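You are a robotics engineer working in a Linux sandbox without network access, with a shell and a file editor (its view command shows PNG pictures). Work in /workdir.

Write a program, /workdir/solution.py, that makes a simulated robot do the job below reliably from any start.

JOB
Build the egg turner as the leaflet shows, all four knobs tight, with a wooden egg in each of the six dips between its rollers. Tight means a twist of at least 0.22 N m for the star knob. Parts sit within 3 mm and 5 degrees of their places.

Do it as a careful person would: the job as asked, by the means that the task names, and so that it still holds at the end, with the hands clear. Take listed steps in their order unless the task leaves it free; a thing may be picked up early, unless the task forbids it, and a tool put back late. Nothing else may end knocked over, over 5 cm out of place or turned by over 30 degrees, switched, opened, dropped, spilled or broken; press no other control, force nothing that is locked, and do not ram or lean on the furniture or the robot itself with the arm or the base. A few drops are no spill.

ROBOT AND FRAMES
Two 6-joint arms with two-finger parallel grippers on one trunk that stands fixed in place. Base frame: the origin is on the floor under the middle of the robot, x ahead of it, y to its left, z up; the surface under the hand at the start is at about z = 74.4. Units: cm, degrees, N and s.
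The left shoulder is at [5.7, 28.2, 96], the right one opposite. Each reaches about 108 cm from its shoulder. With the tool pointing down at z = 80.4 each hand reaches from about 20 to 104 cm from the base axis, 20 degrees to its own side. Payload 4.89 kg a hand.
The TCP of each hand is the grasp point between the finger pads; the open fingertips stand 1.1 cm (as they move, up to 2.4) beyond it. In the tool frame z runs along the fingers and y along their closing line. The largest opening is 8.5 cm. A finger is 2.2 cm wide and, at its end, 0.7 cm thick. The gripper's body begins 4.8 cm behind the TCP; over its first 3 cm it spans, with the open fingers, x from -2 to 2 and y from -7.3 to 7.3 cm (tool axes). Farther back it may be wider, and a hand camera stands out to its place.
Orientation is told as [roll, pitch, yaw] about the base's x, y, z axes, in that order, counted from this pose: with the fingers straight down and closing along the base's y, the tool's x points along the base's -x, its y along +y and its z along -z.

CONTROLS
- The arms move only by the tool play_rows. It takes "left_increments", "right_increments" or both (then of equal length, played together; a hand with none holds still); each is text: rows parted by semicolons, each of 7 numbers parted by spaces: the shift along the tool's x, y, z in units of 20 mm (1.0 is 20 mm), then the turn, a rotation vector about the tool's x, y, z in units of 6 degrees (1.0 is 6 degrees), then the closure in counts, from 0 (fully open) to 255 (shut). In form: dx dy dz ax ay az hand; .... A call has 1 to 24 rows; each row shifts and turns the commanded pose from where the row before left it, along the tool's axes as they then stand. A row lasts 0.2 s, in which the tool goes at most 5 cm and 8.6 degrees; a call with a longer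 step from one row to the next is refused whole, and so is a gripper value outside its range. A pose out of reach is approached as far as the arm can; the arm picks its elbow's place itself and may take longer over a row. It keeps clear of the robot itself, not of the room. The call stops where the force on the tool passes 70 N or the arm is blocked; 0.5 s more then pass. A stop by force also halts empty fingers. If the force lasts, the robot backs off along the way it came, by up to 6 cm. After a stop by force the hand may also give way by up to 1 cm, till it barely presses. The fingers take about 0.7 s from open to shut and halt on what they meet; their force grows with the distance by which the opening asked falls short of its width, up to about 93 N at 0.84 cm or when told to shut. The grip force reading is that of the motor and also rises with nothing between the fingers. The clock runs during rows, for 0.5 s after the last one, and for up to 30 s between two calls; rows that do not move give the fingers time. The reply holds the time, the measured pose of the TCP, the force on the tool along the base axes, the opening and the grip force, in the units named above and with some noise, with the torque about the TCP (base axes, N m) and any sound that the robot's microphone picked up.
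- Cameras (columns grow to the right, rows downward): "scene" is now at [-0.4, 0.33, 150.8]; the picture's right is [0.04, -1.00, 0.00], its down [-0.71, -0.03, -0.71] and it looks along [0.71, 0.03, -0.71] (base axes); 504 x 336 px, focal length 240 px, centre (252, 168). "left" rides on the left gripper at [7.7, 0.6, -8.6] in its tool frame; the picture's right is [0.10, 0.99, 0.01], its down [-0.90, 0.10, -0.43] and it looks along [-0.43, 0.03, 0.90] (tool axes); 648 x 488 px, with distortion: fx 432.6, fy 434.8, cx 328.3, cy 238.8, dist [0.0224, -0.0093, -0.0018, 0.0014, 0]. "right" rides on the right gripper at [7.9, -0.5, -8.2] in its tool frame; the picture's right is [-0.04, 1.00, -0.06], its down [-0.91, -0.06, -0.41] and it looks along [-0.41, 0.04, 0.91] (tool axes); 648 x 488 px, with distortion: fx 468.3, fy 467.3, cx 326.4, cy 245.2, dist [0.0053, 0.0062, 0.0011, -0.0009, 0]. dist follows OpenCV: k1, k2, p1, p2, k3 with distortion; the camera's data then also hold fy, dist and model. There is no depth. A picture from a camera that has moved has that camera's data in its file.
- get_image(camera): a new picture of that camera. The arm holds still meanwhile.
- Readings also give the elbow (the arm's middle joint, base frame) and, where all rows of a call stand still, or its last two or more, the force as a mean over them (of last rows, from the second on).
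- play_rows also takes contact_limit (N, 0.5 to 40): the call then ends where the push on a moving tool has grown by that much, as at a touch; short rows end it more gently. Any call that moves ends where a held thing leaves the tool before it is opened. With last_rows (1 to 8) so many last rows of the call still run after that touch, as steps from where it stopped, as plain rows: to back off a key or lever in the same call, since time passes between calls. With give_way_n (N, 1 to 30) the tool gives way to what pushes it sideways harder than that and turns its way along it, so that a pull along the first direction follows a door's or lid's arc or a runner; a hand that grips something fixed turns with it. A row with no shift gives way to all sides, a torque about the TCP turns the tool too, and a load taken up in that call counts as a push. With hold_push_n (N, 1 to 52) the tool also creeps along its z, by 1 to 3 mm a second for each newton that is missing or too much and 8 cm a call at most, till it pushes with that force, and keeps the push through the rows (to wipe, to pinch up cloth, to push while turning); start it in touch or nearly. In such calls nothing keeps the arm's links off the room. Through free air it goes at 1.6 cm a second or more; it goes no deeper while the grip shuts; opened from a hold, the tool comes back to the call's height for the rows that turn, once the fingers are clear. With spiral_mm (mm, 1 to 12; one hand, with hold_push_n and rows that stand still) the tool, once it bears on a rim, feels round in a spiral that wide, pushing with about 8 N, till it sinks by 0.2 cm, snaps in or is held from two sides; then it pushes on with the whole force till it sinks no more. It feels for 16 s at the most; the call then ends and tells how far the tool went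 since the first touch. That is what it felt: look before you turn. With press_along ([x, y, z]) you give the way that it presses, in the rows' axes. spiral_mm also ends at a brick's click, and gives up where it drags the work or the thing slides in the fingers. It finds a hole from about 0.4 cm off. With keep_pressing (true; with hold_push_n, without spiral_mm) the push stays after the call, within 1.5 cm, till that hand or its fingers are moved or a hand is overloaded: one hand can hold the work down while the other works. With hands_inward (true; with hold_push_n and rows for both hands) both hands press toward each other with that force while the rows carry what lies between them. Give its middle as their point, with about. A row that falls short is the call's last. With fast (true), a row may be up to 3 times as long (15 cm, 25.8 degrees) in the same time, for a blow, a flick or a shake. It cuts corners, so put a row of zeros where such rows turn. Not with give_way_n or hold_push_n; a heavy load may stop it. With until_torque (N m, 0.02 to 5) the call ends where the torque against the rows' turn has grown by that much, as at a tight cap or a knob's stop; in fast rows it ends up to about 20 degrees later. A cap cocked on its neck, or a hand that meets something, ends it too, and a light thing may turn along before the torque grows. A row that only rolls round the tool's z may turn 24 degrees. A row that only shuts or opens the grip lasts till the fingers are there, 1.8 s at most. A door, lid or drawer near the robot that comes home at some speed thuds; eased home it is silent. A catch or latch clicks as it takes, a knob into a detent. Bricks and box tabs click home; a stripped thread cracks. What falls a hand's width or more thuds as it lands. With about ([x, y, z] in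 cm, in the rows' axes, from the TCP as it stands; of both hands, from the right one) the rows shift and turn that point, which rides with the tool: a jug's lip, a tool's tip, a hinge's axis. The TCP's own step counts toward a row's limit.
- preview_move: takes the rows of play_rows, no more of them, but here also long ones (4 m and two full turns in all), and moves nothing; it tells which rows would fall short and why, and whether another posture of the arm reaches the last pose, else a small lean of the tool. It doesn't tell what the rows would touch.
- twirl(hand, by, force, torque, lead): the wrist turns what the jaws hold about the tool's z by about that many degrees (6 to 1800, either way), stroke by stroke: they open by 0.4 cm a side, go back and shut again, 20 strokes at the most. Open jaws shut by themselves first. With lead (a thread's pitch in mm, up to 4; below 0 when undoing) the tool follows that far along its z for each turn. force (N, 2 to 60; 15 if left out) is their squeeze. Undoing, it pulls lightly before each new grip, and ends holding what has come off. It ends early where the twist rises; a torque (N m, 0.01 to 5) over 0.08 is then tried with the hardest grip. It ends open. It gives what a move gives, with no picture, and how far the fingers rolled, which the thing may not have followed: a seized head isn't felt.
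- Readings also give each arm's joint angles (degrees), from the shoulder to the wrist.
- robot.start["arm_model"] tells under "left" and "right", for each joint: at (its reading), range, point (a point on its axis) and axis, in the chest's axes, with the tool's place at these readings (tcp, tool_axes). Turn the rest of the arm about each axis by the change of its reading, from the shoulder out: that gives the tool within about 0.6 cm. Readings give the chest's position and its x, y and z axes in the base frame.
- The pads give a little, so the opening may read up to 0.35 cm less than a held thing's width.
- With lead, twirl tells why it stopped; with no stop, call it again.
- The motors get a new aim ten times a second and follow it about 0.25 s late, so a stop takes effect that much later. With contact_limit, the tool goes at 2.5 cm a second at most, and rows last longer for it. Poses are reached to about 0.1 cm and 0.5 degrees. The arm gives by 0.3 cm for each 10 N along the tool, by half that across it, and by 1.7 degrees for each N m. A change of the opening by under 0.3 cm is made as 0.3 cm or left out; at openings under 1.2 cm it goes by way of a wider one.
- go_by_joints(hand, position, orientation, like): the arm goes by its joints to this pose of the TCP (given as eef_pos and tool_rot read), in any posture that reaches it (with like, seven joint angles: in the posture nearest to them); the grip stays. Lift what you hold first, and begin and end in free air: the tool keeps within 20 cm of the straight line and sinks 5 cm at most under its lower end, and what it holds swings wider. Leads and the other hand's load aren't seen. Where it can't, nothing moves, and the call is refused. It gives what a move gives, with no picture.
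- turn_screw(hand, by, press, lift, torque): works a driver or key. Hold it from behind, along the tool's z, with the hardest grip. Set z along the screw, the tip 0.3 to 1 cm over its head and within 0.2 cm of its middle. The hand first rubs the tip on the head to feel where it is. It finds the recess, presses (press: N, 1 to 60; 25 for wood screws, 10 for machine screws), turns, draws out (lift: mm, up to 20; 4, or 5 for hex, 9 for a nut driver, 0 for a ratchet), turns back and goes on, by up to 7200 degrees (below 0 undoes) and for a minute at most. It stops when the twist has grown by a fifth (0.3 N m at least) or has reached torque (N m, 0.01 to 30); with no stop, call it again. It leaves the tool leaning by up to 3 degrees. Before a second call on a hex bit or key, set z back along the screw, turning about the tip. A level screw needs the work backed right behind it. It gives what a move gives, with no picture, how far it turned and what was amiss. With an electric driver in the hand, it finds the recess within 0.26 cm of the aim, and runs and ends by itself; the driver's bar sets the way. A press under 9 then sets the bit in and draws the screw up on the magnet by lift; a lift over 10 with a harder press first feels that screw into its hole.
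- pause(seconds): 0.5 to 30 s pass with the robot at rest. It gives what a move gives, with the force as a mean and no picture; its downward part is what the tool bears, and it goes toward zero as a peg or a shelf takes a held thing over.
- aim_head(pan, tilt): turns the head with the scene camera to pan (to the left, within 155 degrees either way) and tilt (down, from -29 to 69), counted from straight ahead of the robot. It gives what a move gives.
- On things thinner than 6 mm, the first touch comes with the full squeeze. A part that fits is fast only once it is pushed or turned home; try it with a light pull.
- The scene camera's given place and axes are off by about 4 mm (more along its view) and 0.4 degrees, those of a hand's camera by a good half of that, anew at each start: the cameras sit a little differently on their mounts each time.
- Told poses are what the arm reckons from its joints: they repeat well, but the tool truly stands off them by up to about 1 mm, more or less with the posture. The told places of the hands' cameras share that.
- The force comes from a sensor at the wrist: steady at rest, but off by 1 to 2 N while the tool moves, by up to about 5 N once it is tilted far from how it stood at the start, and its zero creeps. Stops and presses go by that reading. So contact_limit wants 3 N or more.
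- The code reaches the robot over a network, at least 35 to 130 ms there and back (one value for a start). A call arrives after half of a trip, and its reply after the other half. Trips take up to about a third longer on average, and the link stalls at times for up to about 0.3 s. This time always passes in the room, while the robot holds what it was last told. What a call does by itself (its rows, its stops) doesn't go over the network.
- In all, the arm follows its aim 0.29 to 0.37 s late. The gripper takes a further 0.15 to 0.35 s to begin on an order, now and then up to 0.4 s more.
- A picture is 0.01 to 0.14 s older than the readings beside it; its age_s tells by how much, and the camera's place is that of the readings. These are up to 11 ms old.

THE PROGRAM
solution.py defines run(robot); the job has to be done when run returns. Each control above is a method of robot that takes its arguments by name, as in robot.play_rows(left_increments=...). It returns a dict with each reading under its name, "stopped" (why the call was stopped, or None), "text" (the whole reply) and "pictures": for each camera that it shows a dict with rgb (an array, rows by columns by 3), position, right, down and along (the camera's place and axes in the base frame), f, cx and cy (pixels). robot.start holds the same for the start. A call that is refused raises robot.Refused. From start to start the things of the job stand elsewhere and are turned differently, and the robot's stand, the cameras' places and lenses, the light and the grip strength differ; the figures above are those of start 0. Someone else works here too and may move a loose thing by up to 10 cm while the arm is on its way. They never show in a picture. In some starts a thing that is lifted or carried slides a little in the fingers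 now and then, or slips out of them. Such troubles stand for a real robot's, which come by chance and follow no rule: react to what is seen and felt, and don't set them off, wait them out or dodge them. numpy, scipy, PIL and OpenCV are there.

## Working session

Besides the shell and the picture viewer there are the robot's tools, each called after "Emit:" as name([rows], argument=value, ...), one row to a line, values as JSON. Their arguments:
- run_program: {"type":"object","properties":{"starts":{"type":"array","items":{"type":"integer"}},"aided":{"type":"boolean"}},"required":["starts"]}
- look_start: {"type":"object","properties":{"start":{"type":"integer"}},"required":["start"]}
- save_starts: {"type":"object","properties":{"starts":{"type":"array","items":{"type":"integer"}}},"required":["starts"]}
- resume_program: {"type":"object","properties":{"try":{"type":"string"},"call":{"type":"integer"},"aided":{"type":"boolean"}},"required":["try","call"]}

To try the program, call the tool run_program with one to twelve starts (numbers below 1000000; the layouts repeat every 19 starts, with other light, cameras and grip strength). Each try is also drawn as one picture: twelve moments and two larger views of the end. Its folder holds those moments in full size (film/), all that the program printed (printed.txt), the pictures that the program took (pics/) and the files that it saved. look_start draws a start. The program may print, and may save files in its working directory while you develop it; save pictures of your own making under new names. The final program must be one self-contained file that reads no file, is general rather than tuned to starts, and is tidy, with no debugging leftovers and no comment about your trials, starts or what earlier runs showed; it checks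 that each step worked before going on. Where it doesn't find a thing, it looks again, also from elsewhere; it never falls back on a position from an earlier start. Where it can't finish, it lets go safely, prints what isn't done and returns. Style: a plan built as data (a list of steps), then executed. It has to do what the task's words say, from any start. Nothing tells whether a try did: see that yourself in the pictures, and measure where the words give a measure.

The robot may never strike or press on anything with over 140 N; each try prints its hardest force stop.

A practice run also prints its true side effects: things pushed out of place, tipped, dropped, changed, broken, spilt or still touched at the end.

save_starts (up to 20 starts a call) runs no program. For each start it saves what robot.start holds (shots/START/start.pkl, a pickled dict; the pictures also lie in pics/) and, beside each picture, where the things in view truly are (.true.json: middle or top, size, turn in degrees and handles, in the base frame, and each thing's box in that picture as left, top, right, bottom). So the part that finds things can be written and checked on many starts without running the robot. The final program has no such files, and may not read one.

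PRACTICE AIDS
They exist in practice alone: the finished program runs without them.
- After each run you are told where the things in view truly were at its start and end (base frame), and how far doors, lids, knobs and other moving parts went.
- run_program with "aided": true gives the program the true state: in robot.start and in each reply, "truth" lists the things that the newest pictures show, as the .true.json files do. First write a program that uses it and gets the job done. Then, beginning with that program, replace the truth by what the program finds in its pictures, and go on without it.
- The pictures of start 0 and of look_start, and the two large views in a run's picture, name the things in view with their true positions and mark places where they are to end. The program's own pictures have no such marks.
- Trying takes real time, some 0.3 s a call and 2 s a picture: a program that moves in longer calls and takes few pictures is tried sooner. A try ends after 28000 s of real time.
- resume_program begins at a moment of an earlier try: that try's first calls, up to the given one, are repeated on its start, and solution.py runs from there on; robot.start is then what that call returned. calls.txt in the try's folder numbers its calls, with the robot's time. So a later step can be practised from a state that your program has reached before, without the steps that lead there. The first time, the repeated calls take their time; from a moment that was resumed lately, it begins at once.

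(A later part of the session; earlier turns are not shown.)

```bash
cd /workdir && cat src/40_parts.py src/50_bench.py
```

```text
# ---------------------------------------------------------------- the kit, at scale 1

# In the board's frame the origin is under its middle, x runs along the rails and y toward the posts.
BOARD_TOP, RAIL_TOP, STRIP_TOP, STUD_TOP, POST_TOP = 1.8, 5.4, 6.5, 7.3, 7.45
STUD_X, PLAIN_ROW, POST_ROW, BAR_ROW = 13.5, -9.7, 6.9, 9.4
NOTCHES = (-9.3, -3.1, 3.1, 9.3)
AXLE_HEIGHT, ROLLER_ROW, WAIST, WHEEL = 4.7, -1.4, 3.5, 10.8


def board_shape():
    shape = prism(oblong(16, 11.4), 0, BOARD_TOP, PALE, crease=True, top_only=True)
    shape += block(-16, 16, -11.4, 11.4, 0, BOARD_TOP)
    for x, y in itertools.product((-STUD_X, STUD_X), (PLAIN_ROW, POST_ROW)):
        shape += lathe([(BOARD_TOP, 0.297), (STUD_TOP, 0.297)], PLAIN).moved(shift(x, y))
    fork = [(1.38, BOARD_TOP), (1.38, POST_TOP), (0.9, POST_TOP), (0.7, POST_TOP - 0.25), (0.7, 6.0)]
    post = prism(fork + [(-x, z) for x, z in fork[::-1]], -0.58, 0.58, PLAIN)
    for x0, x1, top in ((-1.38, 1.38, 6.0), (-1.38, -0.7, POST_TOP), (0.7, 1.38, POST_TOP)):
        post += block(x0, x1, BOARD_TOP, top, -0.58, 0.58)
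    for x in (-6.2, 6.2):
        shape += post.moved(shift(x, BAR_ROW) @ turn(90, 0, 90))
    return shape


def rail_shape():
    notch = [(0.78, 3.58), (0.58, 3.33), (0.58, 2.4), (-0.58, 2.4), (-0.58, 3.33), (-0.78, 3.58)]
    outline = [(-14.8, 3.58), (-14.8, 0.04), (14.8, 0.04), (14.8, 3.58)]
    outline += [(at + x, z) for at in NOTCHES[::-1] for x, z in notch]
    shape = prism(outline, -0.895, 0.895, WOOD).moved(turn(roll=90)) + block(-14.8, 14.8, -0.9, 0.9, 0, 2.4)
    for x0, x1 in zip((-15.45, *NOTCHES), (*NOTCHES, 15.45)):
        shape += block(x0 + 0.65, x1 - 0.65, -0.9, 0.9, 0, 3.52)
    return sum((bore(x, 0.1, 3.5, 0.372, BORE) for x in (-STUD_X, STUD_X)), shape)


def strip_shape():
    shape = prism(oblong(14.81, 0.895), 0.05, 1.07, BLUE) + block(0.42 - STUD_X, STUD_X - 0.42, -0.86, 0.86, 0.05, 1.07)
    for half in (turn(), turn(yaw=180)):
        shape += (block(-14.77, 14.77, 0.42, 0.86, 0.05, 1.07) + block(STUD_X + 0.42, 14.77, -0.86, 0.86, 0.05, 1.07)
                  + bore(STUD_X, 0.25, 0.92, 0.388, BLUE)).moved(half)
    return shape


def bar_shape():
    quarter = [(8.05, -0.585), (8.05, -1.08), (8.8, -1.08), (8.8, -0.585), (11.49, -0.585)]
    half = [(-x, y) for x, y in quarter[::-1]] + quarter
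    return (prism(half + [(-x, -y) for x, y in half], 0.04, 1.17, RED)
            + block(-11.49, 11.49, -0.585, 0.585, 0.04, 1.17)
            + block(8.05, 8.8, -1.08, 1.08, 0.04, 1.17) + block(-8.8, -8.05, -1.08, 1.08, 0.04, 1.17)
            + lathe([(1.2, 0.6), (1.8, 0.8), (2.5, 0.82), (3.1, 0.62)], PLAIN))


def roller_shape():
    body = [(-7, 2.22), (-WAIST, 1.63), (0, 2.22), (WAIST, 1.63), (7, 2.22)]
    return (lathe([(-9.2, 0.49), (-7, 0.49)], PLAIN) + lathe(body, PLAIN) + lathe([(7, 0.49), (10, 0.49)], PLAIN)
            + lathe([(10, 1.59), (11.56, 1.59)], BLACK)).moved(turn(pitch=90))


def knob_shape():
    star = ring(36) * np.tile([1.508, 1.408, 1.268, 1.228, 1.268, 1.408], 6)[:, None]
    return (prism(star, 1.25, 2.3, BLACK) + lathe([(1.25, 1.27), (2.3, 1.27)], BLACK).bulk()
            + lathe([(0, 0.9), (0.7, 0.9)], BLACK) + lathe([(0.7, 0.7), (1.25, 0.7)], BLACK).bulk())


def egg_shape():
    angles = np.radians(np.linspace(-80, 80, 21))
    profile = zip(2.64 * np.sin(angles), 1.97 * np.cos(angles) * (1 - 0.106 * np.sin(angles)))
    return lathe(list(profile), PLAIN).moved(turn(pitch=90))


def slab_shape(x, y, height):
    return prism(oblong(x, y), 0, height, WOOD) + block(-x, x, -y, y, 0, height)


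def patch(tone, height, outline, margin, weight=1.0):
    """A tone that fills an outline but not the margin round it."""
    outline = np.array(outline, float)
    middle = outline.mean(0)
    growth = 1 + margin / np.abs(outline - middle).max(0)
    share = 1 / (growth.prod() - 1)
    return [(tone, height, weight * (1 + share), outline),
            (tone, height, -weight * (1 + share), middle + (outline - middle) * growth)]


@dataclass(eq=False)
class Kind:
    """A kind of thing. Its x axis is its long one."""
    name: str
    number: int          # how many the kit has
    shape: Shape
    rest: float          # the height of its origin over the table
    patches: list        # its colours seen from above: tone, height, weight, outline
    yaws: range          # the turns at which to look for these
    room: tuple          # how far apart two finds have to be, along and across
    tries: list          # the poses, counted from a find, at which to begin a fit
    slack: tuple         # how unsure its pose is before a fit
    falls: list = ()     # the poses, counted from its usual one, in which a fall may leave it
    play: float = 0.0    # how far it can slide lengthwise in its seat
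    proud: float = 0.0   # how far over its seat it may stand before it is screwed down
    ways: tuple = (0,)   # the turns at which to look for it in its seat
    held: tuple = (0.1, 0.02, 0.02, 0, 0, 0)  # how unsure its pose in the fingers is

    @property
    def rolls(self):
        return self.rest > 0

    @property
    def size(self):
        return np.abs(self.shape.corners()).max()

    def steadied(self, pose):
        """The same pose; for a round thing, rolled until its y axis is level."""
        return pose @ turn(roll=-np.degrees(np.arctan2(pose[2, 1], pose[2, 2]))) if self.rolls else pose


def make_kit(scale):
    """The kinds by name, at the size that they have here."""
    flat = (1, 1, 0.02, 0, 0, 3)
    both_ways = [turn(), turn(yaw=180)]
    lengthwise = [shift(x) for x in (0, -1, 1, -2.2, 2.2)]
    body = np.array(oblong(7, 1.9)) - [WHEEL, 0]

    def slab(x, y, height):
        return patch(TABLE, height, oblong(x, y), 1.2, -0.7) + patch(WOOD, height, oblong(x, y), 1.2, 0.6)

    def sides(y, z, roll):
        return [shift(0, side * y, z) @ turn(roll=side * roll) for side in (-1, 1)]

    kinds = [
        Kind("board", 1, board_shape(), 0.0, patch(PALE, BOARD_TOP, oblong(16, 11.4), 2.0, 0.6)
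             + patch(TABLE, BOARD_TOP, oblong(16, 11.4), 2.0, -0.6), range(0, 360, 4), (17, 13), both_ways, flat),
        Kind("roller", 4, roller_shape(), 2.6, patch(BLACK, 0.0, oblong(1.0, 1.6), 1.2, 0.8)
             + [(WOOD, 0.5, 0.15, body), (TABLE, 0.5, -0.4, body)], range(0, 360, 6), (3, 3.5),
             [turn(yaw=yaw) @ shift(-WHEEL) for yaw in sorted(range(-32, 33, 4), key=abs)], (1, 1, 0.3, 0, 1, 5),
             play=0.4),
        Kind("egg", 6, egg_shape(), 2.4, patch(WHITE, 0.0, ring(16) * [2.6, 1.95], 1.0),
             range(0, 180, 15), (3.4, 3.0), both_ways, (1, 1, 0.4, 0, 5, 20),
             [turn(pitch=pitch) for pitch in (-60, 60)], play=0.6, ways=(0, 180)),
        Kind("rail", 2, rail_shape(), 0.0, patch(WOOD, 2.2, oblong(14.8, 1.1), 2.0),
             range(0, 180, 2), (24, 2.1), lengthwise, flat, sides(1.8, 0.9, 90) + [shift(z=3.6) @ turn(roll=180)]),
        Kind("bar", 1, bar_shape(), 0.0, patch(RED, 0.7, oblong(11.5, 0.7), 1.2),
             range(0, 180, 2), (20, 3), lengthwise, flat, sides(0.45, 1.28, 100), play=1.3),
        Kind("strip", 2, strip_shape(), 0.0, patch(BLUE, 0.7, oblong(14.8, 0.9), 1.2),
             range(0, 180, 2), (24, 1.4), lengthwise, flat, sides(0.55, 0.9, 90)[:1]),
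        Kind("knob", 4, knob_shape(), 0.0, patch(BLACK, 1.8, 1.4 * ring(16), 1.2),
             range(1), (1.7, 1.7), [turn(yaw=yaw) for yaw in (0, 20, 40)], (1, 1, 0.02, 0, 0, 20),
             [turn(yaw=yaw) @ shift(-1.4, 0, 1.32) @ turn(pitch=90) @ turn(yaw=30) for yaw in range(0, 360, 60)]
             + [shift(z=2.3) @ turn(roll=180)], proud=0.8, ways=(0, 20, 40), held=(0.15, 0.06, 0.1, 0, 0, 0)),
        Kind("tray", 1, slab_shape(18.45, 3.16, 1.35), 0.0, slab(18.3, 3.1, 1.3),
             range(0, 180, 2), (20, 5), lengthwise, flat),
        Kind("rack", 1, slab_shape(12.2, 8.16, 1.14), 0.0, slab(12.2, 8.2, 1.5),
             range(0, 180, 3), (14, 10), lengthwise, flat),
    ]
    for kind in kinds:
        kind.shape, kind.rest = kind.shape.moved(np.eye(4), scale), scale * kind.rest
        kind.patches = [(tone, scale * z, weight, scale * outline) for tone, z, weight, outline in kind.patches]
        kind.tries, kind.falls = ([scaled(pose, scale) for pose in poses] for poses in (kind.tries, kind.falls))
    return {kind.name: kind for kind in kinds}


# ---------------------------------------------------------------- what is where

SURE = 0.8  # the share of its edges that leaves no doubt of a find


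@dataclass(eq=False)
class Thing:
    kind: Kind
    pose: np.ndarray
    fallen: bool = False  # whether it lies on another face, or on something else than the table

    def shape(self):
        return self.kind.shape.moved(self.pose)

    def middle(self):
        corners = self.kind.shape.corners()
        return carry(self.pose, (corners.min(0) + corners.max(0)) / 2)

    def overlaps(self, other):
        """Whether two finds are of one and the same thing."""
        return all((np.abs(carry(turn(yaw=-yaw_of(pose)), other.middle() - self.middle())[:2]) < self.kind.room).all()
                   for pose in (self.pose, other.pose))


def best_views(views, shape, pose, number):
    """The views that show most of the shape."""
    points = carry(pose, shape.edges[:, :3])[None]
    return sorted(views, key=lambda view: -sample(view.clear, view.project(points)).mean()
                  + 0.005 * np.linalg.norm(place_of(view.pose - pose)))[:number]


class Bench:
    """What is known of the table and the things on it."""

    def __init__(self):
        self.scale = 1.0
        self.kit = make_kit(self.scale)
        self.board = None
        self.first = None    # where the board stood at first
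        self.bare = None     # a map of the distance to anything but bare table
        self.inland = None   # a map of the distance to the table's edge
        self.loose = []      # things on the table, in the base frame
        self.seated = {}     # parts by their seats, in the board's frame

    @property
    def table(self):
        return self.board[2, 3]

    @property
    def back(self):
        """The x beyond which the leaflet stands."""
        return self.first[0, 3] + 11.4 * self.scale

    @property
    def front(self):
        """The middle of the board's near edge, with x pointing across the board."""
        return min((self.board @ turn(yaw=yaw) @ shift(-11.4 * self.scale) for yaw in (90, -90)),
                   key=lambda pose: pose[0, 3])

    def sized(self, seat):
        return shift(*(self.scale * np.array(seat[:3]))) @ turn(yaw=seat[3])

    def place(self, seat):
        return self.board @ self.sized(seat)

    def offset(self, seat):
        """How far a seated part lies off its place, in the seat's axes."""
        return place_of(inv(self.sized(seat)) @ self.seated[seat].pose)

    def seated_shape(self, without=None):
        return sum((thing.shape() for thing in self.seated.values() if thing is not without), Shape())

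    def clutter(self, without=None):
        built = (self.kit["board"].shape + self.seated_shape(without)).bulk().moved(self.board)
        return sum((thing.shape().bulk() for thing in self.loose if thing is not without), built)

    def obstacles(self, without=None):
        leaflet = block(3, 30, -40, 40, 3, 35).moved(shift(self.back, self.first[1, 3], self.table))
        return self.clutter(without) + leaflet

    def summit(self):
        return self.clutter().corners()[:, 2].max()

    def find_board(self, views, height, sized):
        """Search the views for the board; until it is sized, also for its size and the table's height.

        The last two views, which it is fitted to, have to be from one camera.
        """
        kind = self.kit["board"]
        parts = [(tone, round(z + thing.pose[2, 3]), weight / 2, outline @ thing.pose[:2, :2].T + thing.pose[:2, 3])
                 for thing in self.seated.values() for tone, z, weight, outline in thing.kind.patches]
        places = likely_poses(replace(kind, patches=kind.patches + parts), views, height)
        slack = kind.slack if sized else (1, 1, 0.5, 0, 0, 3, 0.05)
        fits = [fit_shape(kind.shape + self.seated_shape(), pose @ change, views[-2:], slack, (24, 12, 6, 3, 2))
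                for pose, *_ in itertools.islice(places, 3) for change in kind.tries]
        fit = max((fit for fit in fits if fit.count > 100), key=lambda fit: fit.support, default=None)
        if not fit or fit.support < (0.65 if self.seated else 0.8):
            raise Trouble("the base board was not found")
        self.board = fit.pose
        self.resize(fit.scale)

    def resize(self, factor):
        self.scale *= factor
        if factor != 1:
            self.kit = make_kit(self.scale)

    def calibrate(self, camera, views, board_top):
        """Learn a camera's seat, its tool's lean and the kit's size from views of the board, whose top was felt."""
        slack = (1, 1, 0, 0, 0, 3, 0.05, 0.3, 0.3, 0.3, 0.4, 0.4, 0.4, 0.2, 0.2)
        for spans in ((16, 8, 4, 3), (4, 3, 2)):
            board = at_height(self.board, board_top - BOARD_TOP * self.scale)
            fit = fit_shape(self.kit["board"].shape, board, views, slack, spans)
            self.board, camera.seat = fit.pose, camera.seat @ fit.seat
            camera.bias[3:5] += fit.lean
            self.resize(fit.scale)
        if fit.support < 0.7:
            raise Trouble("the views of the board do not agree")

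    def track_board(self, *choices):
        """Follow the board's small moves, by the first list of views that shows it well.

        The parts on it help to find it, but have some play.
        """
        own, seated = self.kit["board"].shape, self.seated_shape()
        for views in choices:
            whole = max((fit_shape(own + seated, self.board, views, (0.1, 0.1, 0, 0, 0, 0.5), spans)
                         for spans in ((10, 5, 3), (40, 20, 10, 5, 3))), key=lambda fit: fit.support)
            if whole.support > 0.6:
                moved = apart(whole.pose, self.board) > 0.2 or angle_between(whole.pose, self.board) > 0.7
                fit = fit_shape(own + seated.bulk(), whole.pose if moved else self.board, views,
                                (0.03, 0.03, 0, 0, 0, 0.1), (6, 3, 2))
                note("board", whole.support, fit.support, fit.count, inv(self.board) @ fit.pose)
                self.board = fit.pose
                return
        raise Trouble("the board is not where it was")

    def check_seat(self, kind, seat, views):
        """Enter a seat as filled or as empty, by what the views show there."""
        known, home = self.seated.get(seat), self.sized(seat)
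        around = (self.kit["board"].shape + self.seated_shape(known)).near(place_of(home), kind.size + 6)
        poses = [known.pose] if known else [raised(home, z) for z in np.arange(0, kind.proud + 0.1, 0.4)]
        slack = (1, 1, 0.02 if len(poses) == 1 else 0.3, 0, *kind.slack[4:])
        fit = max((fit_shape(kind.shape + around.moved(inv(start)), self.board @ start, views, slack, (8, 4, 2))
                   for start in (pose @ turn(yaw=yaw) for pose in poses for yaw in kind.ways)),
                  key=lambda fit: fit.support)
        off = place_of(inv(self.board @ home) @ fit.pose)
        note("   seat", kind.name, seat[:2], bool(known), fit.support, fit.count, inv(self.board @ home) @ fit.pose)
        if fit.count < 12:
            return
        if fit.support > (0.5 if known else SURE - 0.05) and abs(off[0]) < kind.play + 0.3 and abs(off[1]) < 0.3:
            self.seated[seat] = Thing(kind, inv(self.board) @ fit.pose)
        elif known:
            del self.seated[seat]

    def search(self, kind, views, known, height, pitches, slack):
        """Fit a kind, lying on any face, wherever the views show its colours and nothing is known yet."""
        def possible(pose):
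            thing = Thing(kind, pose)
            middle = thing.middle()[None]
            return (on_map(self.inland, middle) > 0 and around.distance(middle) > 0.2
                    and not any(map(thing.overlaps, known)))

        def finds_at(pose):
            near = best_views(views, kind.shape, pose @ kind.tries[0], 3)
            starts = [pose @ turn(pitch=pitch) @ change for change in kind.tries for pitch in pitches]
            for lie in [turn(), *kind.falls]:
                fit = max((fit_shape(kind.shape, start @ lie, near[:2], slack, (12, 5, 2), start) for start in starts),
                          key=lambda fit: fit.support)
                if fit.support > 0.45 and possible(fit.pose):
                    hiding = around.near(place_of(fit.pose), kind.size + 3).moved(inv(fit.pose))
                    fit = fit_shape(kind.shape + hiding, fit.pose, near, slack, (4, 2), fit.axes)
                    thing = Thing(kind, kind.steadied(fit.pose), fallen=lie[2, 2] < 1)
                    yield fit.support * fit.count / (fit.count + 8) - 0.02 * thing.fallen, thing

        around, finds = self.obstacles(), []
        places = ([pose for pose in poses if possible(pose @ kind.tries[0])]
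                  for poses in likely_poses(kind, views, self.table + kind.rest + height))
        for poses in itertools.islice(filter(None, places), kind.number - len(known) + 3):
            for pose in poses:
                here = list(finds_at(pose))
                finds += here
                if any(score > SURE for score, _ in here):
                    break
        return finds

    def find(self, kind, views):
        """Enter the loose things of a kind: first those that lie on the table, then any that lean on others."""
        def surest(least):
            things = list(seated)
            for score, thing in sorted(finds, key=lambda pair: -pair[0]):
                if score > least and len(things) < kind.number and not any(map(thing.overlaps, things)):
                    things.append(thing)
                    thing.score = score
            return things

        def doubt(leaning):
            propped = self.clutter().distance(leaning.shape().edges[:, :3]) < 0.7
            return 0.06 if propped else 0.16

        self.loose = [thing for thing in self.loose if thing.kind is not kind]
        seated = [Thing(kind, self.board @ thing.pose) for thing in self.seated.values() if thing.kind is kind]
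        if len(seated) == kind.number:
            return
        finds = self.search(kind, views, seated, 0, [0], kind.slack)
        free = np.maximum(kind.slack, (1, 1, 1, 0 if kind.rolls else 5, 5, 5))
        for height in (0, 2, 4, 6):
            if len(surest(SURE)) < kind.number and (kind.falls or kind.rolls):
                finds += [(score - doubt(thing), replace(thing, fallen=True))
                          for score, thing in self.search(kind, views, surest(SURE), height, [-7, 0, 7], free)]
        self.scored = finds
        self.loose += surest(0.6)[len(seated):]

    def take_stock(self, views):
        """Map the table and find the loose things on it."""
        bare = cv2.medianBlur(np.max([values for values, _ in map_layers(views, TABLE, self.table)], 0), 3) > 0.5
        self.bare = depth_inside(bare)
        _, labels, sizes, _ = cv2.connectedComponentsWithStats(np.uint8(self.bare > 1))
        cells = np.argwhere((labels > 0) & (sizes[labels, cv2.CC_STAT_AREA] > 100 / CELL ** 2))
        top = cv2.fillConvexPoly(np.zeros(bare.shape, np.uint8), cv2.convexHull(np.int32(cells[:, ::-1])), 1)
        self.inland = depth_inside(cv2.dilate(top, np.ones((9, 9))))
        self.loose = []
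        for kind in self.kit.values():
            if kind.name != "board":
                self.find(kind, views)


def depth_inside(mask):
    return CELL * cv2.distanceTransform(np.uint8(mask), cv2.DIST_L2, 5)


def on_map(layer, points):
    return sample(layer, ((points[..., :2] - MAP[0, 0]) / CELL)[None, :, ::-1])[0]
```

```bash
cd /workdir && cat src/60_holds.py src/80_plan.py
```

```text
# ---------------------------------------------------------------- choosing how to hold a part

DETOUR = 5.0         # what it costs to pass a part to the other hand, or to set it down on the way
STAND_OFF = 9.0      # from where one hand comes to take a part from the other
SWING = 7.5          # the angle between the poses of a turning stroke


@dataclass
class Grip:
    """A way to take a part. Its frame lies between the pads, with y along their closing line and z toward the hand."""
    frame: np.ndarray
    width: float
    depth: float         # how far the fingertips pass the frame's origin
    floor: float         # how far their corners may pass it when the hand leans
    cost: float = 0.0
    drop: float = 0.0    # how far over its seat the part is let go, to keep the fingers clear
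    leans: range = range(-48, 49, 6)

    def tool(self, scale, lean):
        sine, cosine = np.sin(np.radians(abs(lean))), np.cos(np.radians(lean))
        depth = min(self.depth, (scale * self.floor - 1.1 * sine) / cosine)
        return scaled(self.frame, scale) @ turn(pitch=-lean) @ shift(z=tip_length(scale * self.width) - depth) @ DOWN


@dataclass(eq=False)
class Hold:
    """How a hand holds a part."""
    arm: Arm
    kind: Kind
    grip: Grip
    tool: np.ndarray           # the tool's pose in the part's frame
    width: float
    origin: np.ndarray = None  # where the part was taken from


@dataclass(eq=False)
class Visit:
    """A hand's coming to a place of a part, to take it from there or to leave it there."""
    hold: Hold
    thing: Thing
    opening: float
    tools: list      # the tool's poses there
    around: Shape
    strain: float    # what the visit costs at least

    @cached_property
    def cost(self):
        room = self.around.distance(np.vstack([carry(tool, gripper_points(self.opening)) for tool in self.tools]))
        return self.strain + 0.5 * ramp(room, 0.8, 0.3) + 2 * ramp(room, 0.3, 0) + 20 * ramp(room, 0, -0.8)


@dataclass
class Transfer:
    """A way to move a thing."""
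    taking: Visit
    leaving: Visit
    cost: float
    meeting: np.ndarray = None  # the pose at which the thing changes hands, if it does
    staged: bool = False        # whether it is only set down, to be taken anew


@lru_cache
def gripper_points(opening):
    """Points on the outside of the fingers, the gripper and its camera, in the tool frame."""
    half, tip = opening / 2, tip_length(opening)
    outline = [(1.1, half, tip), (1.1, half + 0.7, tip), (1.1, half + 1.5, tip - 0.7),
               (1.1, half + 1.6, tip - 2.0), (1.1, half + 1.8, tip - 3.4), (2.0, half + 2.4, tip - 4.8),
               (2.0, half / 2 + 5.2, -4.8), (2.0, 2.5, -4.8), (2.0, 0.0, -4.8)]
    fingers = [(x, side * y, z) for width, y, z in outline for x in (-width, 0, width) for side in (-1, 1)]
    return np.array(fingers + list(itertools.product(np.arange(-8, 11.1, 1.0), (-2, 0, 2), (-8.0, -11.0))))


@lru_cache
def gripper_shape(opening):
    fingers = Shape(solids=[hull(points) for points in finger_solids(opening)])
    return fingers + block(-4.5, 4.5, -5, 5, -30, -6) + block(-8, 11, -2.5, 2.5, -13, -7.5)


def list_holds(bench, arms, kind, grips):
    return [Hold(arm, kind, grip, grip.tool(bench.scale, lean), bench.scale * grip.width)
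            for arm in arms for grip in grips for lean in grip.leans]


def list_visits(bench, around, holds, thing, gaps, rise=2.5, sweep=(0,), cost=0.0, seating=False):
    """The visits that the arms can make to a thing, turning it through the sweep and lifting it by the rise."""
    around = around.near(thing.middle(), 25)
    poses = [thing.pose @ turn(yaw=-angle) for angle in sweep]
    for hold in holds:
        arm, tools = hold.arm, [raised(pose @ hold.tool, seating * hold.grip.drop) for pose in poses]
        tilt = tilt_of(tools[0] @ DOWN)
        if tilt > 55 or not all(arm.reaches(tool) for tool in [raised(tools[0], rise), *tools]):
            continue
        points = gripper_points(hold.width)
        if (carry(tools[0], points)[:, 2] + 0.1 * (points[:, 2] - tip_length(hold.width))).min() > bench.table:
            stretch, (_, _, _, spin) = arm.posture(tools[0])
            strain = (cost + hold.grip.cost + (tilt / 28) ** 2 + seating * 6 * ramp(tilt, 34, 48)
                      + (spin / 280) ** 2 + 0.4 * ramp(stretch, 65, STRETCH))
            for gap in gaps:
                yield Visit(hold, thing, hold.width + 2 * gap, tools, around, strain + max(gaps) - gap)


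def direct_transfer(takings, leavings):
    """The easiest transfer with one hand, or None."""
    by_hold = {}
    for leaving in leavings:
        by_hold.setdefault(leaving.hold, []).append(leaving)
    pairs = [(taking, leaving) for taking in takings for leaving in by_hold.get(taking.hold, ())]
    best = None
    for taking, leaving in sorted(pairs, key=lambda pair: pair[0].strain + pair[1].strain):
        if best and taking.strain + leaving.strain >= best.cost:
            break
        if not best or taking.cost + leaving.cost < best.cost:
            best = Transfer(taking, leaving, taking.cost + leaving.cost)
    return best


def find_meeting(bench, giving, taking):
    """A pose of the part, high over the table, at which both hands can hold it and come and go; or None."""
    def strain(pose):
        if not all(hold.arm.reaches(pose @ hold.tool) for hold in holds):
            return np.inf
        return sum(((hold.arm.posture(pose @ hold.tool)[1] / [180, 100, 66, 200]) ** 2).sum() for hold in holds)

    def way_is_free(pose, hold, other):
        arm, points = hold.arm, gripper_points(hold.width + 2.5)
        solids = (hold.kind.shape + gripper_shape(other.width).moved(other.tool)).moved(pose)
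        waiting = pose @ hold.tool @ shift(z=-STAND_OFF)
        return arm.reaches(waiting) and all(arm.reaches(tool) and solids.distance(carry(tool, points)) > 2
                                            for tool in arm.line(arm.rest, waiting, 3))

    holds = giving, taking
    middle = shift(*(-place_of(giving.tool + taking.tool) / 2))
    turns = [turn(*angles) @ middle
             for angles in itertools.product(range(0, 360, 15), range(-75, 76, 15), range(0, 360, 15))]
    turns = [pose for pose in turns if all(hold.arm.side * hold.arm.wrist(pose @ hold.tool)[1] > 12 for hold in holds)]
    for before in (5, 12, 20):
        for pose in sorted((shift(bench.front[0, 3] - before, 0, 110) @ pose for pose in turns), key=strain)[:10]:
            if strain(pose) < np.inf and way_is_free(pose, giving, taking) and way_is_free(pose, taking, giving):
                return pose
    return None


def relayed_transfer(bench, takings, leavings):
    """The easiest transfer from one hand to the other, or None."""
    def best_of_each_hold(visits):
        likely = sorted(visits, key=lambda visit: visit.strain)[:1500]
        return {visit.hold: visit for visit in sorted(likely, key=lambda visit: -visit.cost)}.values()

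    transfers = []
    for taking, leaving in itertools.product(best_of_each_hold(takings), best_of_each_hold(leavings)):
        first, second = taking.hold, leaving.hold
        facing = -first.tool[:3, 2] @ second.tool[:3, 2]
        if (first.arm is not second.arm and facing < 0.93
                and np.linalg.norm(first.arm.wrist(first.tool) - second.arm.wrist(second.tool)) > 28):
            cost = DETOUR + taking.cost + leaving.cost + 2 * ramp(facing, 0.7, 0.93)
            transfers.append(Transfer(taking, leaving, cost))
    transfers = sorted(transfers, key=lambda transfer: transfer.cost)[:3000]
    for transfer in transfers:
        first, second = transfer.taking.hold, transfer.leaving.hold
        points = carry(inv(first.tool) @ second.tool, gripper_points(second.width + 1.5))
        room = gripper_shape(first.width + 0.6).distance(points)
        transfer.cost += 3 * ramp(room, 4, 0) + 3 * ramp(room, 0.3, 0) if room > -0.1 else np.inf
    for transfer in sorted(transfers, key=lambda transfer: transfer.cost)[:40]:
        if transfer.cost < np.inf:
            transfer.meeting = find_meeting(bench, transfer.taking.hold, transfer.leaving.hold)
            if transfer.meeting is not None:
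                return transfer
    return None


def easiest(*transfers):
    return min(filter(None, transfers), key=lambda transfer: transfer.cost, default=None)


def free_spots(bench, kind):
    """Poses at which a thing could be set down, those nearest to the robot's middle first."""
    points = kind.shape.edges[::10, :3]
    spots = [shift(x, y, bench.table + kind.rest) @ turn(yaw=yaw)
             for x, y in MAP[::12, ::12][bench.bare[::12, ::12] > 2.5] for yaw in range(0, 360, 45)]
    spots = [spot for spot in spots if on_map(bench.bare, carry(spot, points)).min() > 1.5]
    if len(bench.seated) < 2:
        spots += [bench.place((0, ROLLER_ROW, BOARD_TOP, yaw)) for yaw in (0, 180)]
    return sorted(spots, key=lambda spot: spot[0, 3] + abs(spot[1, 3]))


def choose_transfer(bench, arms, step, seat, things, misses):
    """The easiest way to bring one of the things to the seat, or None. Tool poses that missed before are shunned."""
    def takings_of(thing):
        return list(list_visits(bench, bench.obstacles(thing), holds + rescues, thing, (0.3, 0.55)))

    def any_transfer(ends):
        direct = direct_transfer(takings, ends)
        return direct if direct and direct.cost < DETOUR else easiest(direct, relayed_transfer(bench, takings, ends))

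    kind, around = bench.kit[step.kind], bench.obstacles()
    holds, rescues = (list_holds(bench, arms, kind, grips) for grips in (step.grips, step.rescues))
    takings = sum(map(takings_of, things), [])
    for visit, miss in itertools.product(takings, misses):
        visit.strain += 3 * (apart(visit.tools[0], miss) < 1.5 and angle_between(visit.tools[0], miss) < 25)
    leavings = [visit for change, cost in step.turns
                for visit in list_visits(bench, around, holds, Thing(kind, bench.place(seat) @ change), (0.3,),
                                         step.hover * bench.scale, step.sweep, cost, seating=True)]
    best = any_transfer(leavings)
    if kind.rolls or best and best.cost < DETOUR + 2:
        return best
    stops = []
    for spot in free_spots(bench, kind)[:16]:
        onward = direct_transfer(takings_of(Thing(kind, spot)), leavings)
        if onward and onward.cost < DETOUR + 1:
            stops += list_visits(bench, around, holds, Thing(kind, spot, fallen=True), (0.3,), cost=onward.cost + 2)
    staged = any_transfer(stops)
    return easiest(best, staged and replace(staged, staged=True))


def choose_visit(bench, arms, grips, seat, spans=(0,)):
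    """The easiest visit to a seated part, to turn it clockwise through one of the spans."""
    seated = bench.seated[seat]
    holds, around = list_holds(bench, arms, seated.kind, grips), bench.obstacles(seated)
    visits = [visit for span in spans
              for visit in list_visits(bench, around, holds, Thing(seated.kind, bench.board @ seated.pose), (0.3, 0.6),
                                       sweep=np.arange(0, span + 1, SWING), cost=-span / 100)]
    if not visits:
        raise Trouble(f"the {seated.kind.name} is out of reach")
    return min(sorted(visits, key=lambda visit: visit.strain)[:200], key=lambda visit: visit.cost)


def choose_rest(bench, hold):
    """Where a held part can be set down: where it came from, or else on a free spot."""
    for spot in [hold.origin, *free_spots(bench, hold.kind)]:
        if tilt_of(spot @ hold.tool @ DOWN) < 60 and hold.arm.reaches(spot @ hold.tool):
            return spot
    return levelled(hold.origin)


# ---------------------------------------------------------------- the plan

@dataclass(eq=False)
class Step:
    text: str
    kind: str
    seats: list               # x, y, z and yaw in the board's frame
    order: tuple              # the seats are filled in this direction (x and y of the base frame)
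    squeeze: float            # by how much the opening asked falls short of the part's width
    grips: list
    turns: list = ()          # the turns at which the part fits its seat, each with how much it is disliked
    hover: float = 0.0        # the height over the seat at which the part is still free
    rescues: list = ()        # more grips, for a part that lies on another face
    shifts: str = ""          # the kind of seated part that this step may shift
    leeway: float = np.inf    # how far off its place, lengthwise, the part may be left
    slant: int = 1            # how far from level the part may be as it comes down
    sweep: tuple = (0,)       # the angles through which the part is turned as it is seated
    lower: callable = Job.lower
    finish: callable = None


def side_grips(costs, z, width, depth, floor, drop=0.0, roll=0):
    """Grips across a long part, best with the camera over its nearer end."""
    return [Grip(shift(end * x, 0, z) @ turn(roll=roll) @ turn(yaw=yaw), width, depth, floor,
                 cost + (1.5 if (end < 0) != (yaw == 0) else 0), drop)
            for x, cost in costs.items() for end in (-1, 1) for yaw in (0, 180)]


def round_grips(places, rolls, width, depth, floor, drop=0.0):
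    """Grips across a round part, best from straight above."""
    return [Grip(shift(x) @ turn(roll=roll) @ turn(yaw=yaw), width, depth, floor, abs(roll) / 30, drop)
            for x in places for roll in rolls for yaw in (0, 180)]


BOTH_WAYS = [(turn(), 0.0), (turn(yaw=180), 0.0)]
ROWS = (PLAIN_ROW, POST_ROW)
ROLLS = (0, -16, 16, -8, 8)
DIPS = [(x, ROLLER_ROW + y + 0.22, AXLE_HEIGHT + 1.7, 90) for x in (-6.2, 0, 6.2) for y in (-WAIST, WAIST)]

PLAN = [
    Step("two rails over the studs, notches up", "rail",
         seats=[(0, y, BOARD_TOP, 0) for y in ROWS], order=(1, 0), turns=BOTH_WAYS, hover=6.3, squeeze=1.0,
         grips=side_grips({7.6: 0, 11.4: 0.5, 5.2: 0.7, 1.0: 2}, 2.6, 1.8, 1.0, 1.3),
         rescues=[*side_grips({6.2: 0, 12: 1, 0.1: 0}, 1.8, 3.6, 0.6, 0.65, roll=90),
                  *side_grips({6.2: 0, 12: 1, 0.1: 0}, 1.8, 3.6, 0.6, 0.65, roll=-90),
                  *side_grips({6.2: 0, 12: 1, 0.1: 0}, 1.0, 1.8, 1.0, 1.3, roll=180)]),
    Step("four rollers in the notches, wheels by the posts", "roller",
         seats=[(x, ROLLER_ROW, AXLE_HEIGHT, 90) for x in NOTCHES], order=(0, -1),
         turns=[(turn(roll=roll), 0.0) for roll in ROLLS], hover=3.2, squeeze=0.8,
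         grips=round_grips((-WAIST, WAIST), ROLLS, 3.63, 0.9, 1.4), leeway=0.15, slant=15),
    Step("two keeper strips over the studs", "strip",
         seats=[(0, y, RAIL_TOP, 0) for y in ROWS], order=(1, 0), turns=BOTH_WAYS, hover=2.7, squeeze=1.0,
         grips=[*side_grips({6.2: 0, 0.1: 2}, 0.55, 1.8, 0.35, 0.35, drop=0.6),
                *side_grips({13.0: 0.5}, 0.55, 1.8, 0.35, 0.35)],
         rescues=side_grips({6.2: 0, 12: 1, 0.1: 0}, 0.55, 1.1, 0.6, 0.65, roll=90), shifts="roller"),
    Step("four star knobs, tight", "knob",
         seats=[(x, y, STRIP_TOP, 0) for x in (-STUD_X, STUD_X) for y in ROWS], order=(-1, -2),
         turns=[(turn(yaw=yaw), 0.0) for yaw in range(0, 360, 30)], hover=1.8, squeeze=1.0,
         grips=[Grip(shift(z=1.8) @ turn(yaw=yaw), 3.0 if yaw % 60 else 2.65, 0.65, 1.1, yaw % 60 / 15)
                for yaw in range(0, 360, 30)],
         rescues=[*(Grip(shift(z=-0.2) @ turn(0, 90, yaw), 1.8, 0.8, 1.0, leans=(0,)) for yaw in range(0, 360, 30)),
                  *(Grip(shift(z=0.35) @ turn(180, 0, yaw), 1.8, 0.6, 0.7) for yaw in range(30, 360, 60))],
         shifts="roller", sweep=(0, 30, 60), lower=Job.start_thread, finish=Job.tighten),
    Step("the push bar in the posts, handle up", "bar",
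         seats=[(0, BAR_ROW, 6.2, 0)], order=(1, 0), turns=BOTH_WAYS, hover=2.1, squeeze=0.8,
         grips=[*side_grips({3.2: 0, 10.2: 0.8}, 0.6, 1.2, 0.45, 0.45),
                *(Grip(shift(z=2.3) @ turn(yaw=yaw), 1.62, 0.75, 1.0, 1.0) for yaw in (90, -90))],
         rescues=[grip for roll in (90, -90, 180)
                  for grip in side_grips({4.5: 0, 10.2: 1}, 0.6, 1.2, 0.6, 0.8, roll=roll)],
         shifts="roller", leeway=0.17, slant=8),
    Step("an egg in each dip", "egg",
         seats=DIPS, order=(-4, -1), turns=[(turn(roll, 0, yaw), yaw / 90) for roll in ROLLS[:3] for yaw in (0, 180)],
         hover=2.5, squeeze=0.5, shifts="bar",
         grips=[*round_grips((-0.25,), ROLLS[:3], 3.96, 0.85, 1.0, drop=1.05),
                *(Grip(turn(yaw=yaw), 5.28, 0.85, 1.0, 3.0, drop=0.5) for yaw in (90, -90))]),
    Step("the eggs straight along the rollers", "egg",
         seats=DIPS, order=(-1, -4), squeeze=0.4, grips=round_grips((-0.25,), (0,), 3.96, -0.2, -0.2),
         finish=Job.straighten),
]


def run(robot):
    job = Job(robot)
    try:
        job.carry_out(PLAN)
    finally:
        job.stand_down()
    undone = PLAN if job.bench.bare is None else dict.fromkeys(step for _, step, _ in job.tasks(PLAN))
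    print("\n".join(f"Not done: {step.text}." for step in undone) or "The egg turner is built and loaded.")
```

```bash
cd /workdir && sed -n 1,290p src/70_job.py
```

```text
# ---------------------------------------------------------------- the job

TABLE_HEIGHT = 74.4      # roughly; the true height is felt
LONGEST_DRAW = 4.2       # by which the board may be drawn nearer
HEAVIEST = 3.5           # N; no loose part weighs as much
SNUG = 0.12              # N m at which a knob begins to bear
TIGHT = 0.29             # N m; the mean of six readings has to pass it, well over the 0.22 that is asked
THREAD_LEAD, LONGEST_THREAD = 0.1, 1.1
PATIENCE = 6             # setbacks in a row
MOST_NUDGES = 6          # for one part
MOST_TWISTS = 3          # for one egg
ASKEW = 2.7              # the angle to the rollers from which on an egg is turned
MOST_ROUNDS = 100        # tasks and setbacks in all
OVERVIEW = [(56, 42, 0), (68, 52, 12), (66, 26, 12), (58, 5, 3)]   # x, y to the arm's side, lean
BOARD_VIEWS = [(-1, -4, 0, 70), (-5, 0, 8, 0), (2, 10, 5, -90)]    # the same from the board's front, and yaw
NEAR_MISSES = [(0, 0), (0, 0), (1, 0), (-1, 0), (0, 1), (0, -1)]   # where to try next, in steps of 1.3 mm


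class Job:
    """The robot at work."""

    def __init__(self, robot):
        link = Link(robot)
        self.arms = [Arm(link, name) for name in ("right", "left")]
        self.bench = Bench()
        self.setbacks = 0        # since the last task that went well
        self.misses = []         # tool poses at which nothing could be taken
        self.nudges = Counter()
        self.finished = set()    # the seats of the tight knobs
        self.drawn = False       # whether the board has been drawn nearer

    # moving about

    def other(self, arm):
        return self.arms[arm is self.arms[0]]

    def route(self, arm, target):
        """Waypoints that lead over everything on the table and swing clear of the leaflet."""
        if self.bench.first is None:
            return [target]
        points = gripper_points(arm.asked)
        if arm.hold:
            points = np.vstack([points, carry(inv(arm.hold.tool), arm.hold.kind.shape.corners())])
        swept = np.vstack([points @ pose[:3, :3].T for pose in [arm.aim, *arm.path([target], 4.5)]])
        height = self.bench.summit() + 2 - swept[:, 2].min()
        start, end = (at_height(pose, max(pose[2, 3], height)) for pose in (arm.aim, target))
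        if angle_between(start, end) < 3 and apart(start, end) < 4:
            return [start, end, target]
        limit = self.bench.back - swept[:, 0].max()
        return [start, *(shift(min(0, limit - pose[0, 3])) @ pose for pose in (start, end)), end, target]

    def park(self, arm):
        if apart(arm.aim, arm.rest) > 1 and not arm.pressing:
            arm.go(*self.route(arm, arm.rest))

    def travel(self, arm, target):
        self.park(self.other(arm))
        arm.go(*self.route(arm, target), step=3.0 if arm.hold else 4.5)

    # looking

    def look_from(self, arm, poses):
        views = []
        for pose in poses:
            self.travel(arm, pose)
            views.append(arm.look())
        return views

    def overview(self, arm):
        """Views of the arm's half of the table; after each setback, from other places."""
        elsewhere = shift(*(4 * ring(5)[2 * self.setbacks % 5] * (self.setbacks > 1)))
        return self.look_from(arm, [elsewhere @ stance(x, arm.side * y, 112, lean) for x, y, lean in OVERVIEW])

    def board_views(self, arm):
        return self.look_from(arm, [self.bench.front @ stance(x, arm.side * y, 26, lean, arm.side * yaw)
                                    for x, y, lean, yaw in BOARD_VIEWS])

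    def near_views(self, point):
        arm = max(self.arms, key=lambda arm: arm.side * point[1])
        return self.look_from(arm, [shift(*point) @ turn(yaw=yaw) @ stance(-6, 0, 13, 15) for yaw in (-65, 0, 65)])

    def touch_board(self, arm, x, y):
        """Set shut fingers on the board, x from its front and y to the arm's side. Gives the height of its top."""
        spot = self.bench.front @ scaled(stance(x, y * arm.side, BOARD_TOP), self.bench.scale)
        spot = arm.within_reach(raised(spot, tip_length(0) + 3))
        arm.asked = 0
        self.travel(arm, spot)
        if not arm.feel(raised(spot, -5.5), 4, step=0.15):
            raise Trouble("the board was not felt where it was seen")
        return arm.pose[2, 3] - tip_length(0)

    def survey(self):
        """Find the board, learn both cameras on it, and find the loose things."""
        bench, views, boards = self.bench, {}, {}
        for arm in self.arms:
            self.free_hand(arm)
        for arm in self.arms:
            arm.camera = Camera()
            arm.aim = arm.pose
            views[arm] = self.overview(arm)
            arm.camera.table = table_colour(views[arm])
        bench.find_board([view for wide in views.values() for view in wide[-2:]], TABLE_HEIGHT, sized=False)
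        bench.first = bench.board
        for arm in self.arms[::-1]:
            top = self.touch_board(arm, 3.5, 1.0)
            self.free_hand(arm)
            views[arm] += self.board_views(arm)
            bench.calibrate(arm.camera, views[arm][-5:], top)
            boards[arm], arm.aim = bench.board, amended(arm.aim, arm.camera.bias)
        for arm in self.arms:
            arm.camera.bias[:3] = place_of(bench.board - boards[arm])
            arm.aim = shift(*arm.camera.bias[:3]) @ arm.aim
        bench.take_stock(sum(views.values(), []))

    def take_stock(self, step):
        """After a setback: free the hands and see anew where everything is."""
        bench, kind = self.bench, self.bench.kit[step.kind]
        for arm in sorted(self.arms, key=lambda arm: bool(arm.hold)):
            self.free_hand(arm)
        wide = [self.overview(arm) for arm in self.arms]
        try:
            bench.track_board([views[-1] for views in wide])
        except Trouble:
            bench.find_board(wide[0][-2:] + wide[1][-2:], bench.table, sized=True)
        close = self.board_views(self.arms[1])
        bench.track_board(close)
        self.check_seats(step, close)
        for seat in set(step.seats) - set(bench.seated):
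            bench.check_seat(kind, seat, close)
        before, views = bench.loose, wide[0] + wide[1] + close
        bench.take_stock(views)
        moved = [thing for thing in bench.loose if thing.kind is kind
                 and not any(apart(thing.pose, old.pose) < 0.4 for old in before)]
        if moved:
            bench.find(kind, views + [view for thing in moved for view in self.near_views(thing.middle())])
        note("stock", [(t.kind.name, t.score, t.fallen, t.pose) for t in bench.loose if t.kind is kind], len(bench.loose))

    def check_seats(self, step, views):
        """Check the seated parts that the step may have shifted."""
        for seat, thing in list(self.bench.seated.items()):
            if thing.kind.name in (step.kind, step.shifts) and seat not in self.finished:
                self.bench.check_seat(thing.kind, seat, views)

    def review(self, step, arm):
        """Look the turner over after a piece of work."""
        bench, count = self.bench, len(self.bench.seated)
        views = self.look_from(arm, [bench.front @ stance(2, 0, 29, 14)])
        bench.track_board(views)
        self.check_seats(step, views)
        if len(bench.seated) < count:
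            raise Trouble("a part is not in its seat")

    # taking and letting go

    def follow(self, thing, view):
        """Update a loose thing's pose from a view."""
        hiding = self.bench.clutter(thing).near(thing.middle(), thing.kind.size).moved(inv(thing.pose))
        slack = np.array(thing.kind.slack) / 8
        fit = fit_shape(thing.kind.shape + hiding, thing.pose, [view], slack, axes=levelled(thing.pose))
        note("follow", thing.kind.name, fit.support, fit.count, inv(thing.pose) @ fit.pose)
        if fit.support < 0.55:
            raise Trouble(f"the {thing.kind.name} is no longer where it was")
        thing.pose = fit.pose

    def grasp(self, hold, pose, squeeze):
        """Feel the way to the part at this pose and close the fingers on it; draw back if it isn't there."""
        arm, start, opening = hold.arm, hold.arm.aim, hold.arm.asked
        if not arm.feel(pose @ hold.tool, 6, step=0.35):
            width = arm.grip(hold.width - squeeze)
            note("width", width, hold.width)
            if -0.35 < width - hold.width < 0.45:
                return
            arm.grip(opening)
        note("missed", inv(pose @ hold.tool) @ arm.pose)
        arm.go(start, step=1.0)
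        raise Trouble(f"the {hold.kind.name} could not be gripped")

    def take(self, step, visit):
        hold, arm, thing = visit.hold, visit.hold.arm, visit.thing
        self.misses.append(visit.tools[0])
        self.travel(arm, backed(thing.pose @ hold.tool, 11))
        self.follow(thing, arm.look())
        arm.asked = visit.opening
        arm.go(backed(thing.pose @ hold.tool, 11), backed(thing.pose @ hold.tool, 3.5), step=1.5)
        self.follow(thing, arm.look())
        arm.go(backed(thing.pose @ hold.tool, 3.0))
        tare = arm.weigh()
        self.grasp(hold, thing.pose, step.squeeze)
        arm.hold, hold.origin = hold, thing.pose
        if arm.is_held_fast(tare, HEAVIEST, [0.6]):
            self.let_go(arm, visit.opening)
            raise Trouble(f"the {thing.kind.name} does not come free")
        self.misses.pop()
        self.bench.loose.remove(thing)
        arm.go(raised(arm.aim, 2.4), step=0.8)

    def hand_over(self, step, transfer):
        """Pass the held part to the other hand."""
        giving, taking = transfer.taking.hold, transfer.leaving.hold
        giver, taker = giving.arm, taking.arm

        def waiting():
            return giver.pose @ inv(giving.tool) @ taking.tool @ shift(z=-STAND_OFF)

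        self.travel(giver, transfer.meeting @ giving.tool)
        self.inspect(giving)
        taker.asked = taking.width + min(3.0, taking.kind.size)
        taker.go(waiting(), step=3.0)
        self.check_hold(giving, self.look_across(giver), (0.05, 0.05, 0.02, 0, 0.3, 0))
        self.grasp(taking, giver.pose @ inv(giving.tool), step.squeeze)
        if taker.opening - taking.width < giver.opening - giving.width - 0.12:
            taker.grip(taking.width + 1.5)
            taker.go(waiting(), taker.rest, step=2.0)
            raise Trouble(f"the other hand got no firm hold of the {taking.kind.name}")
        giver.hold, taker.hold, taking.origin = None, taking, giving.origin
        giver.grip(giving.width + 0.8)
        giver.go(giver.aim @ shift(z=-STAND_OFF), step=1.0)
        giver.go(giver.rest, step=3.0)
        giver.grip(WIDE_OPEN)

    def let_go(self, arm, opening):
        arm.hold = None
        arm.grip(opening)
        arm.go(backed(arm.aim, 4), step=1.0)
        arm.asked = WIDE_OPEN
        arm.go(raised(arm.aim, 5), step=1.5)

    def set_down(self, arm, spot):
        hold = arm.hold
        self.travel(arm, raised(spot @ hold.tool, 4))
        arm.feel(raised(spot @ hold.tool, -0.6), 5, step=0.2)
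        self.let_go(arm, hold.width + 0.7)

    def free_hand(self, arm):
        """Set down what the hand holds, and take it clear of the work."""
        if arm.hold:
            self.set_down(arm, choose_rest(self.bench, arm.hold))
        elif arm.asked == 0:
            arm.pressing = False
            arm.go(raised(arm.aim, 11), step=1.5)
        elif arm.asked < WIDE_OPEN and arm.aim[2, 3] < self.bench.summit() + 8:
            self.let_go(arm, arm.opening + 0.8)
        arm.asked = WIDE_OPEN

    # seating

    def check_hold(self, hold, view, slack):
        """Correct the hold by a view of the held part, and leave the part out of that view."""
        shape, tool = hold.kind.shape.moved(inv(hold.tool)), hold.arm.pose
        fit = fit_shape(shape, tool, [view], slack)
        if fit.support < 0.75:
            slack = np.maximum(slack, (0, 0, 0.05, 0, 0, 0))
            slips = [turn(pitch=6 * k) for k in range(-2, 3)] if slack[4] else [shift(z=0.3 * k) for k in range(3)]
            slid = max((fit_shape(shape, tool @ shift(x) @ slip, [view], slack)
                        for x in np.arange(-0.9, 1, 0.3) for slip in slips), key=lambda fit: fit.support * fit.count)
            fit = slid if slid.support > fit.support + 0.15 else fit
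        note("in hand", fit.support, fit.count, inv(tool) @ fit.pose)
        if fit.support > 0.45 and fit.count > 15:
            hold.tool, tool = hold.tool @ inv(fit.pose) @ tool, fit.pose
        view.cover([carry(tool, shape.corners())])

    def look_across(self, arm):
        """A view of what the arm holds, from the other hand."""
        view = self.other(arm).look()
        body = np.vstack([gripper_points(arm.opening), gripper_points(WIDE_OPEN) - [0, 0, 15]])
        view.cover([carry(arm.pose, body)])
        return view

    def inspect(self, hold):
        """See from both hands how a held part sits in the fingers. Gives the two views."""
        across, before = self.look_across(hold.arm), hold.tool
        if hold.kind.size > 5:
            self.check_hold(hold, across, (0.1, 0.1, 0.1, 0, 2, 0))
            hold.tool = before @ turn(pitch=rotation_vector(inv(before) @ hold.tool)[1])
        own = hold.arm.look()
        self.check_hold(hold, own, hold.kind.held)
        return own, across

    def line_up(self, step, hold, goal):
        """Bring the held part over its goal on the board, by views that show both.

        Where the arm's reach asks for it, the part stays aslant; it turns in the fingers as it settles.
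        """
        arm, bench = hold.arm, self.bench

        def over(height):
            return raised(bench.board @ goal @ hold.tool, height)
```

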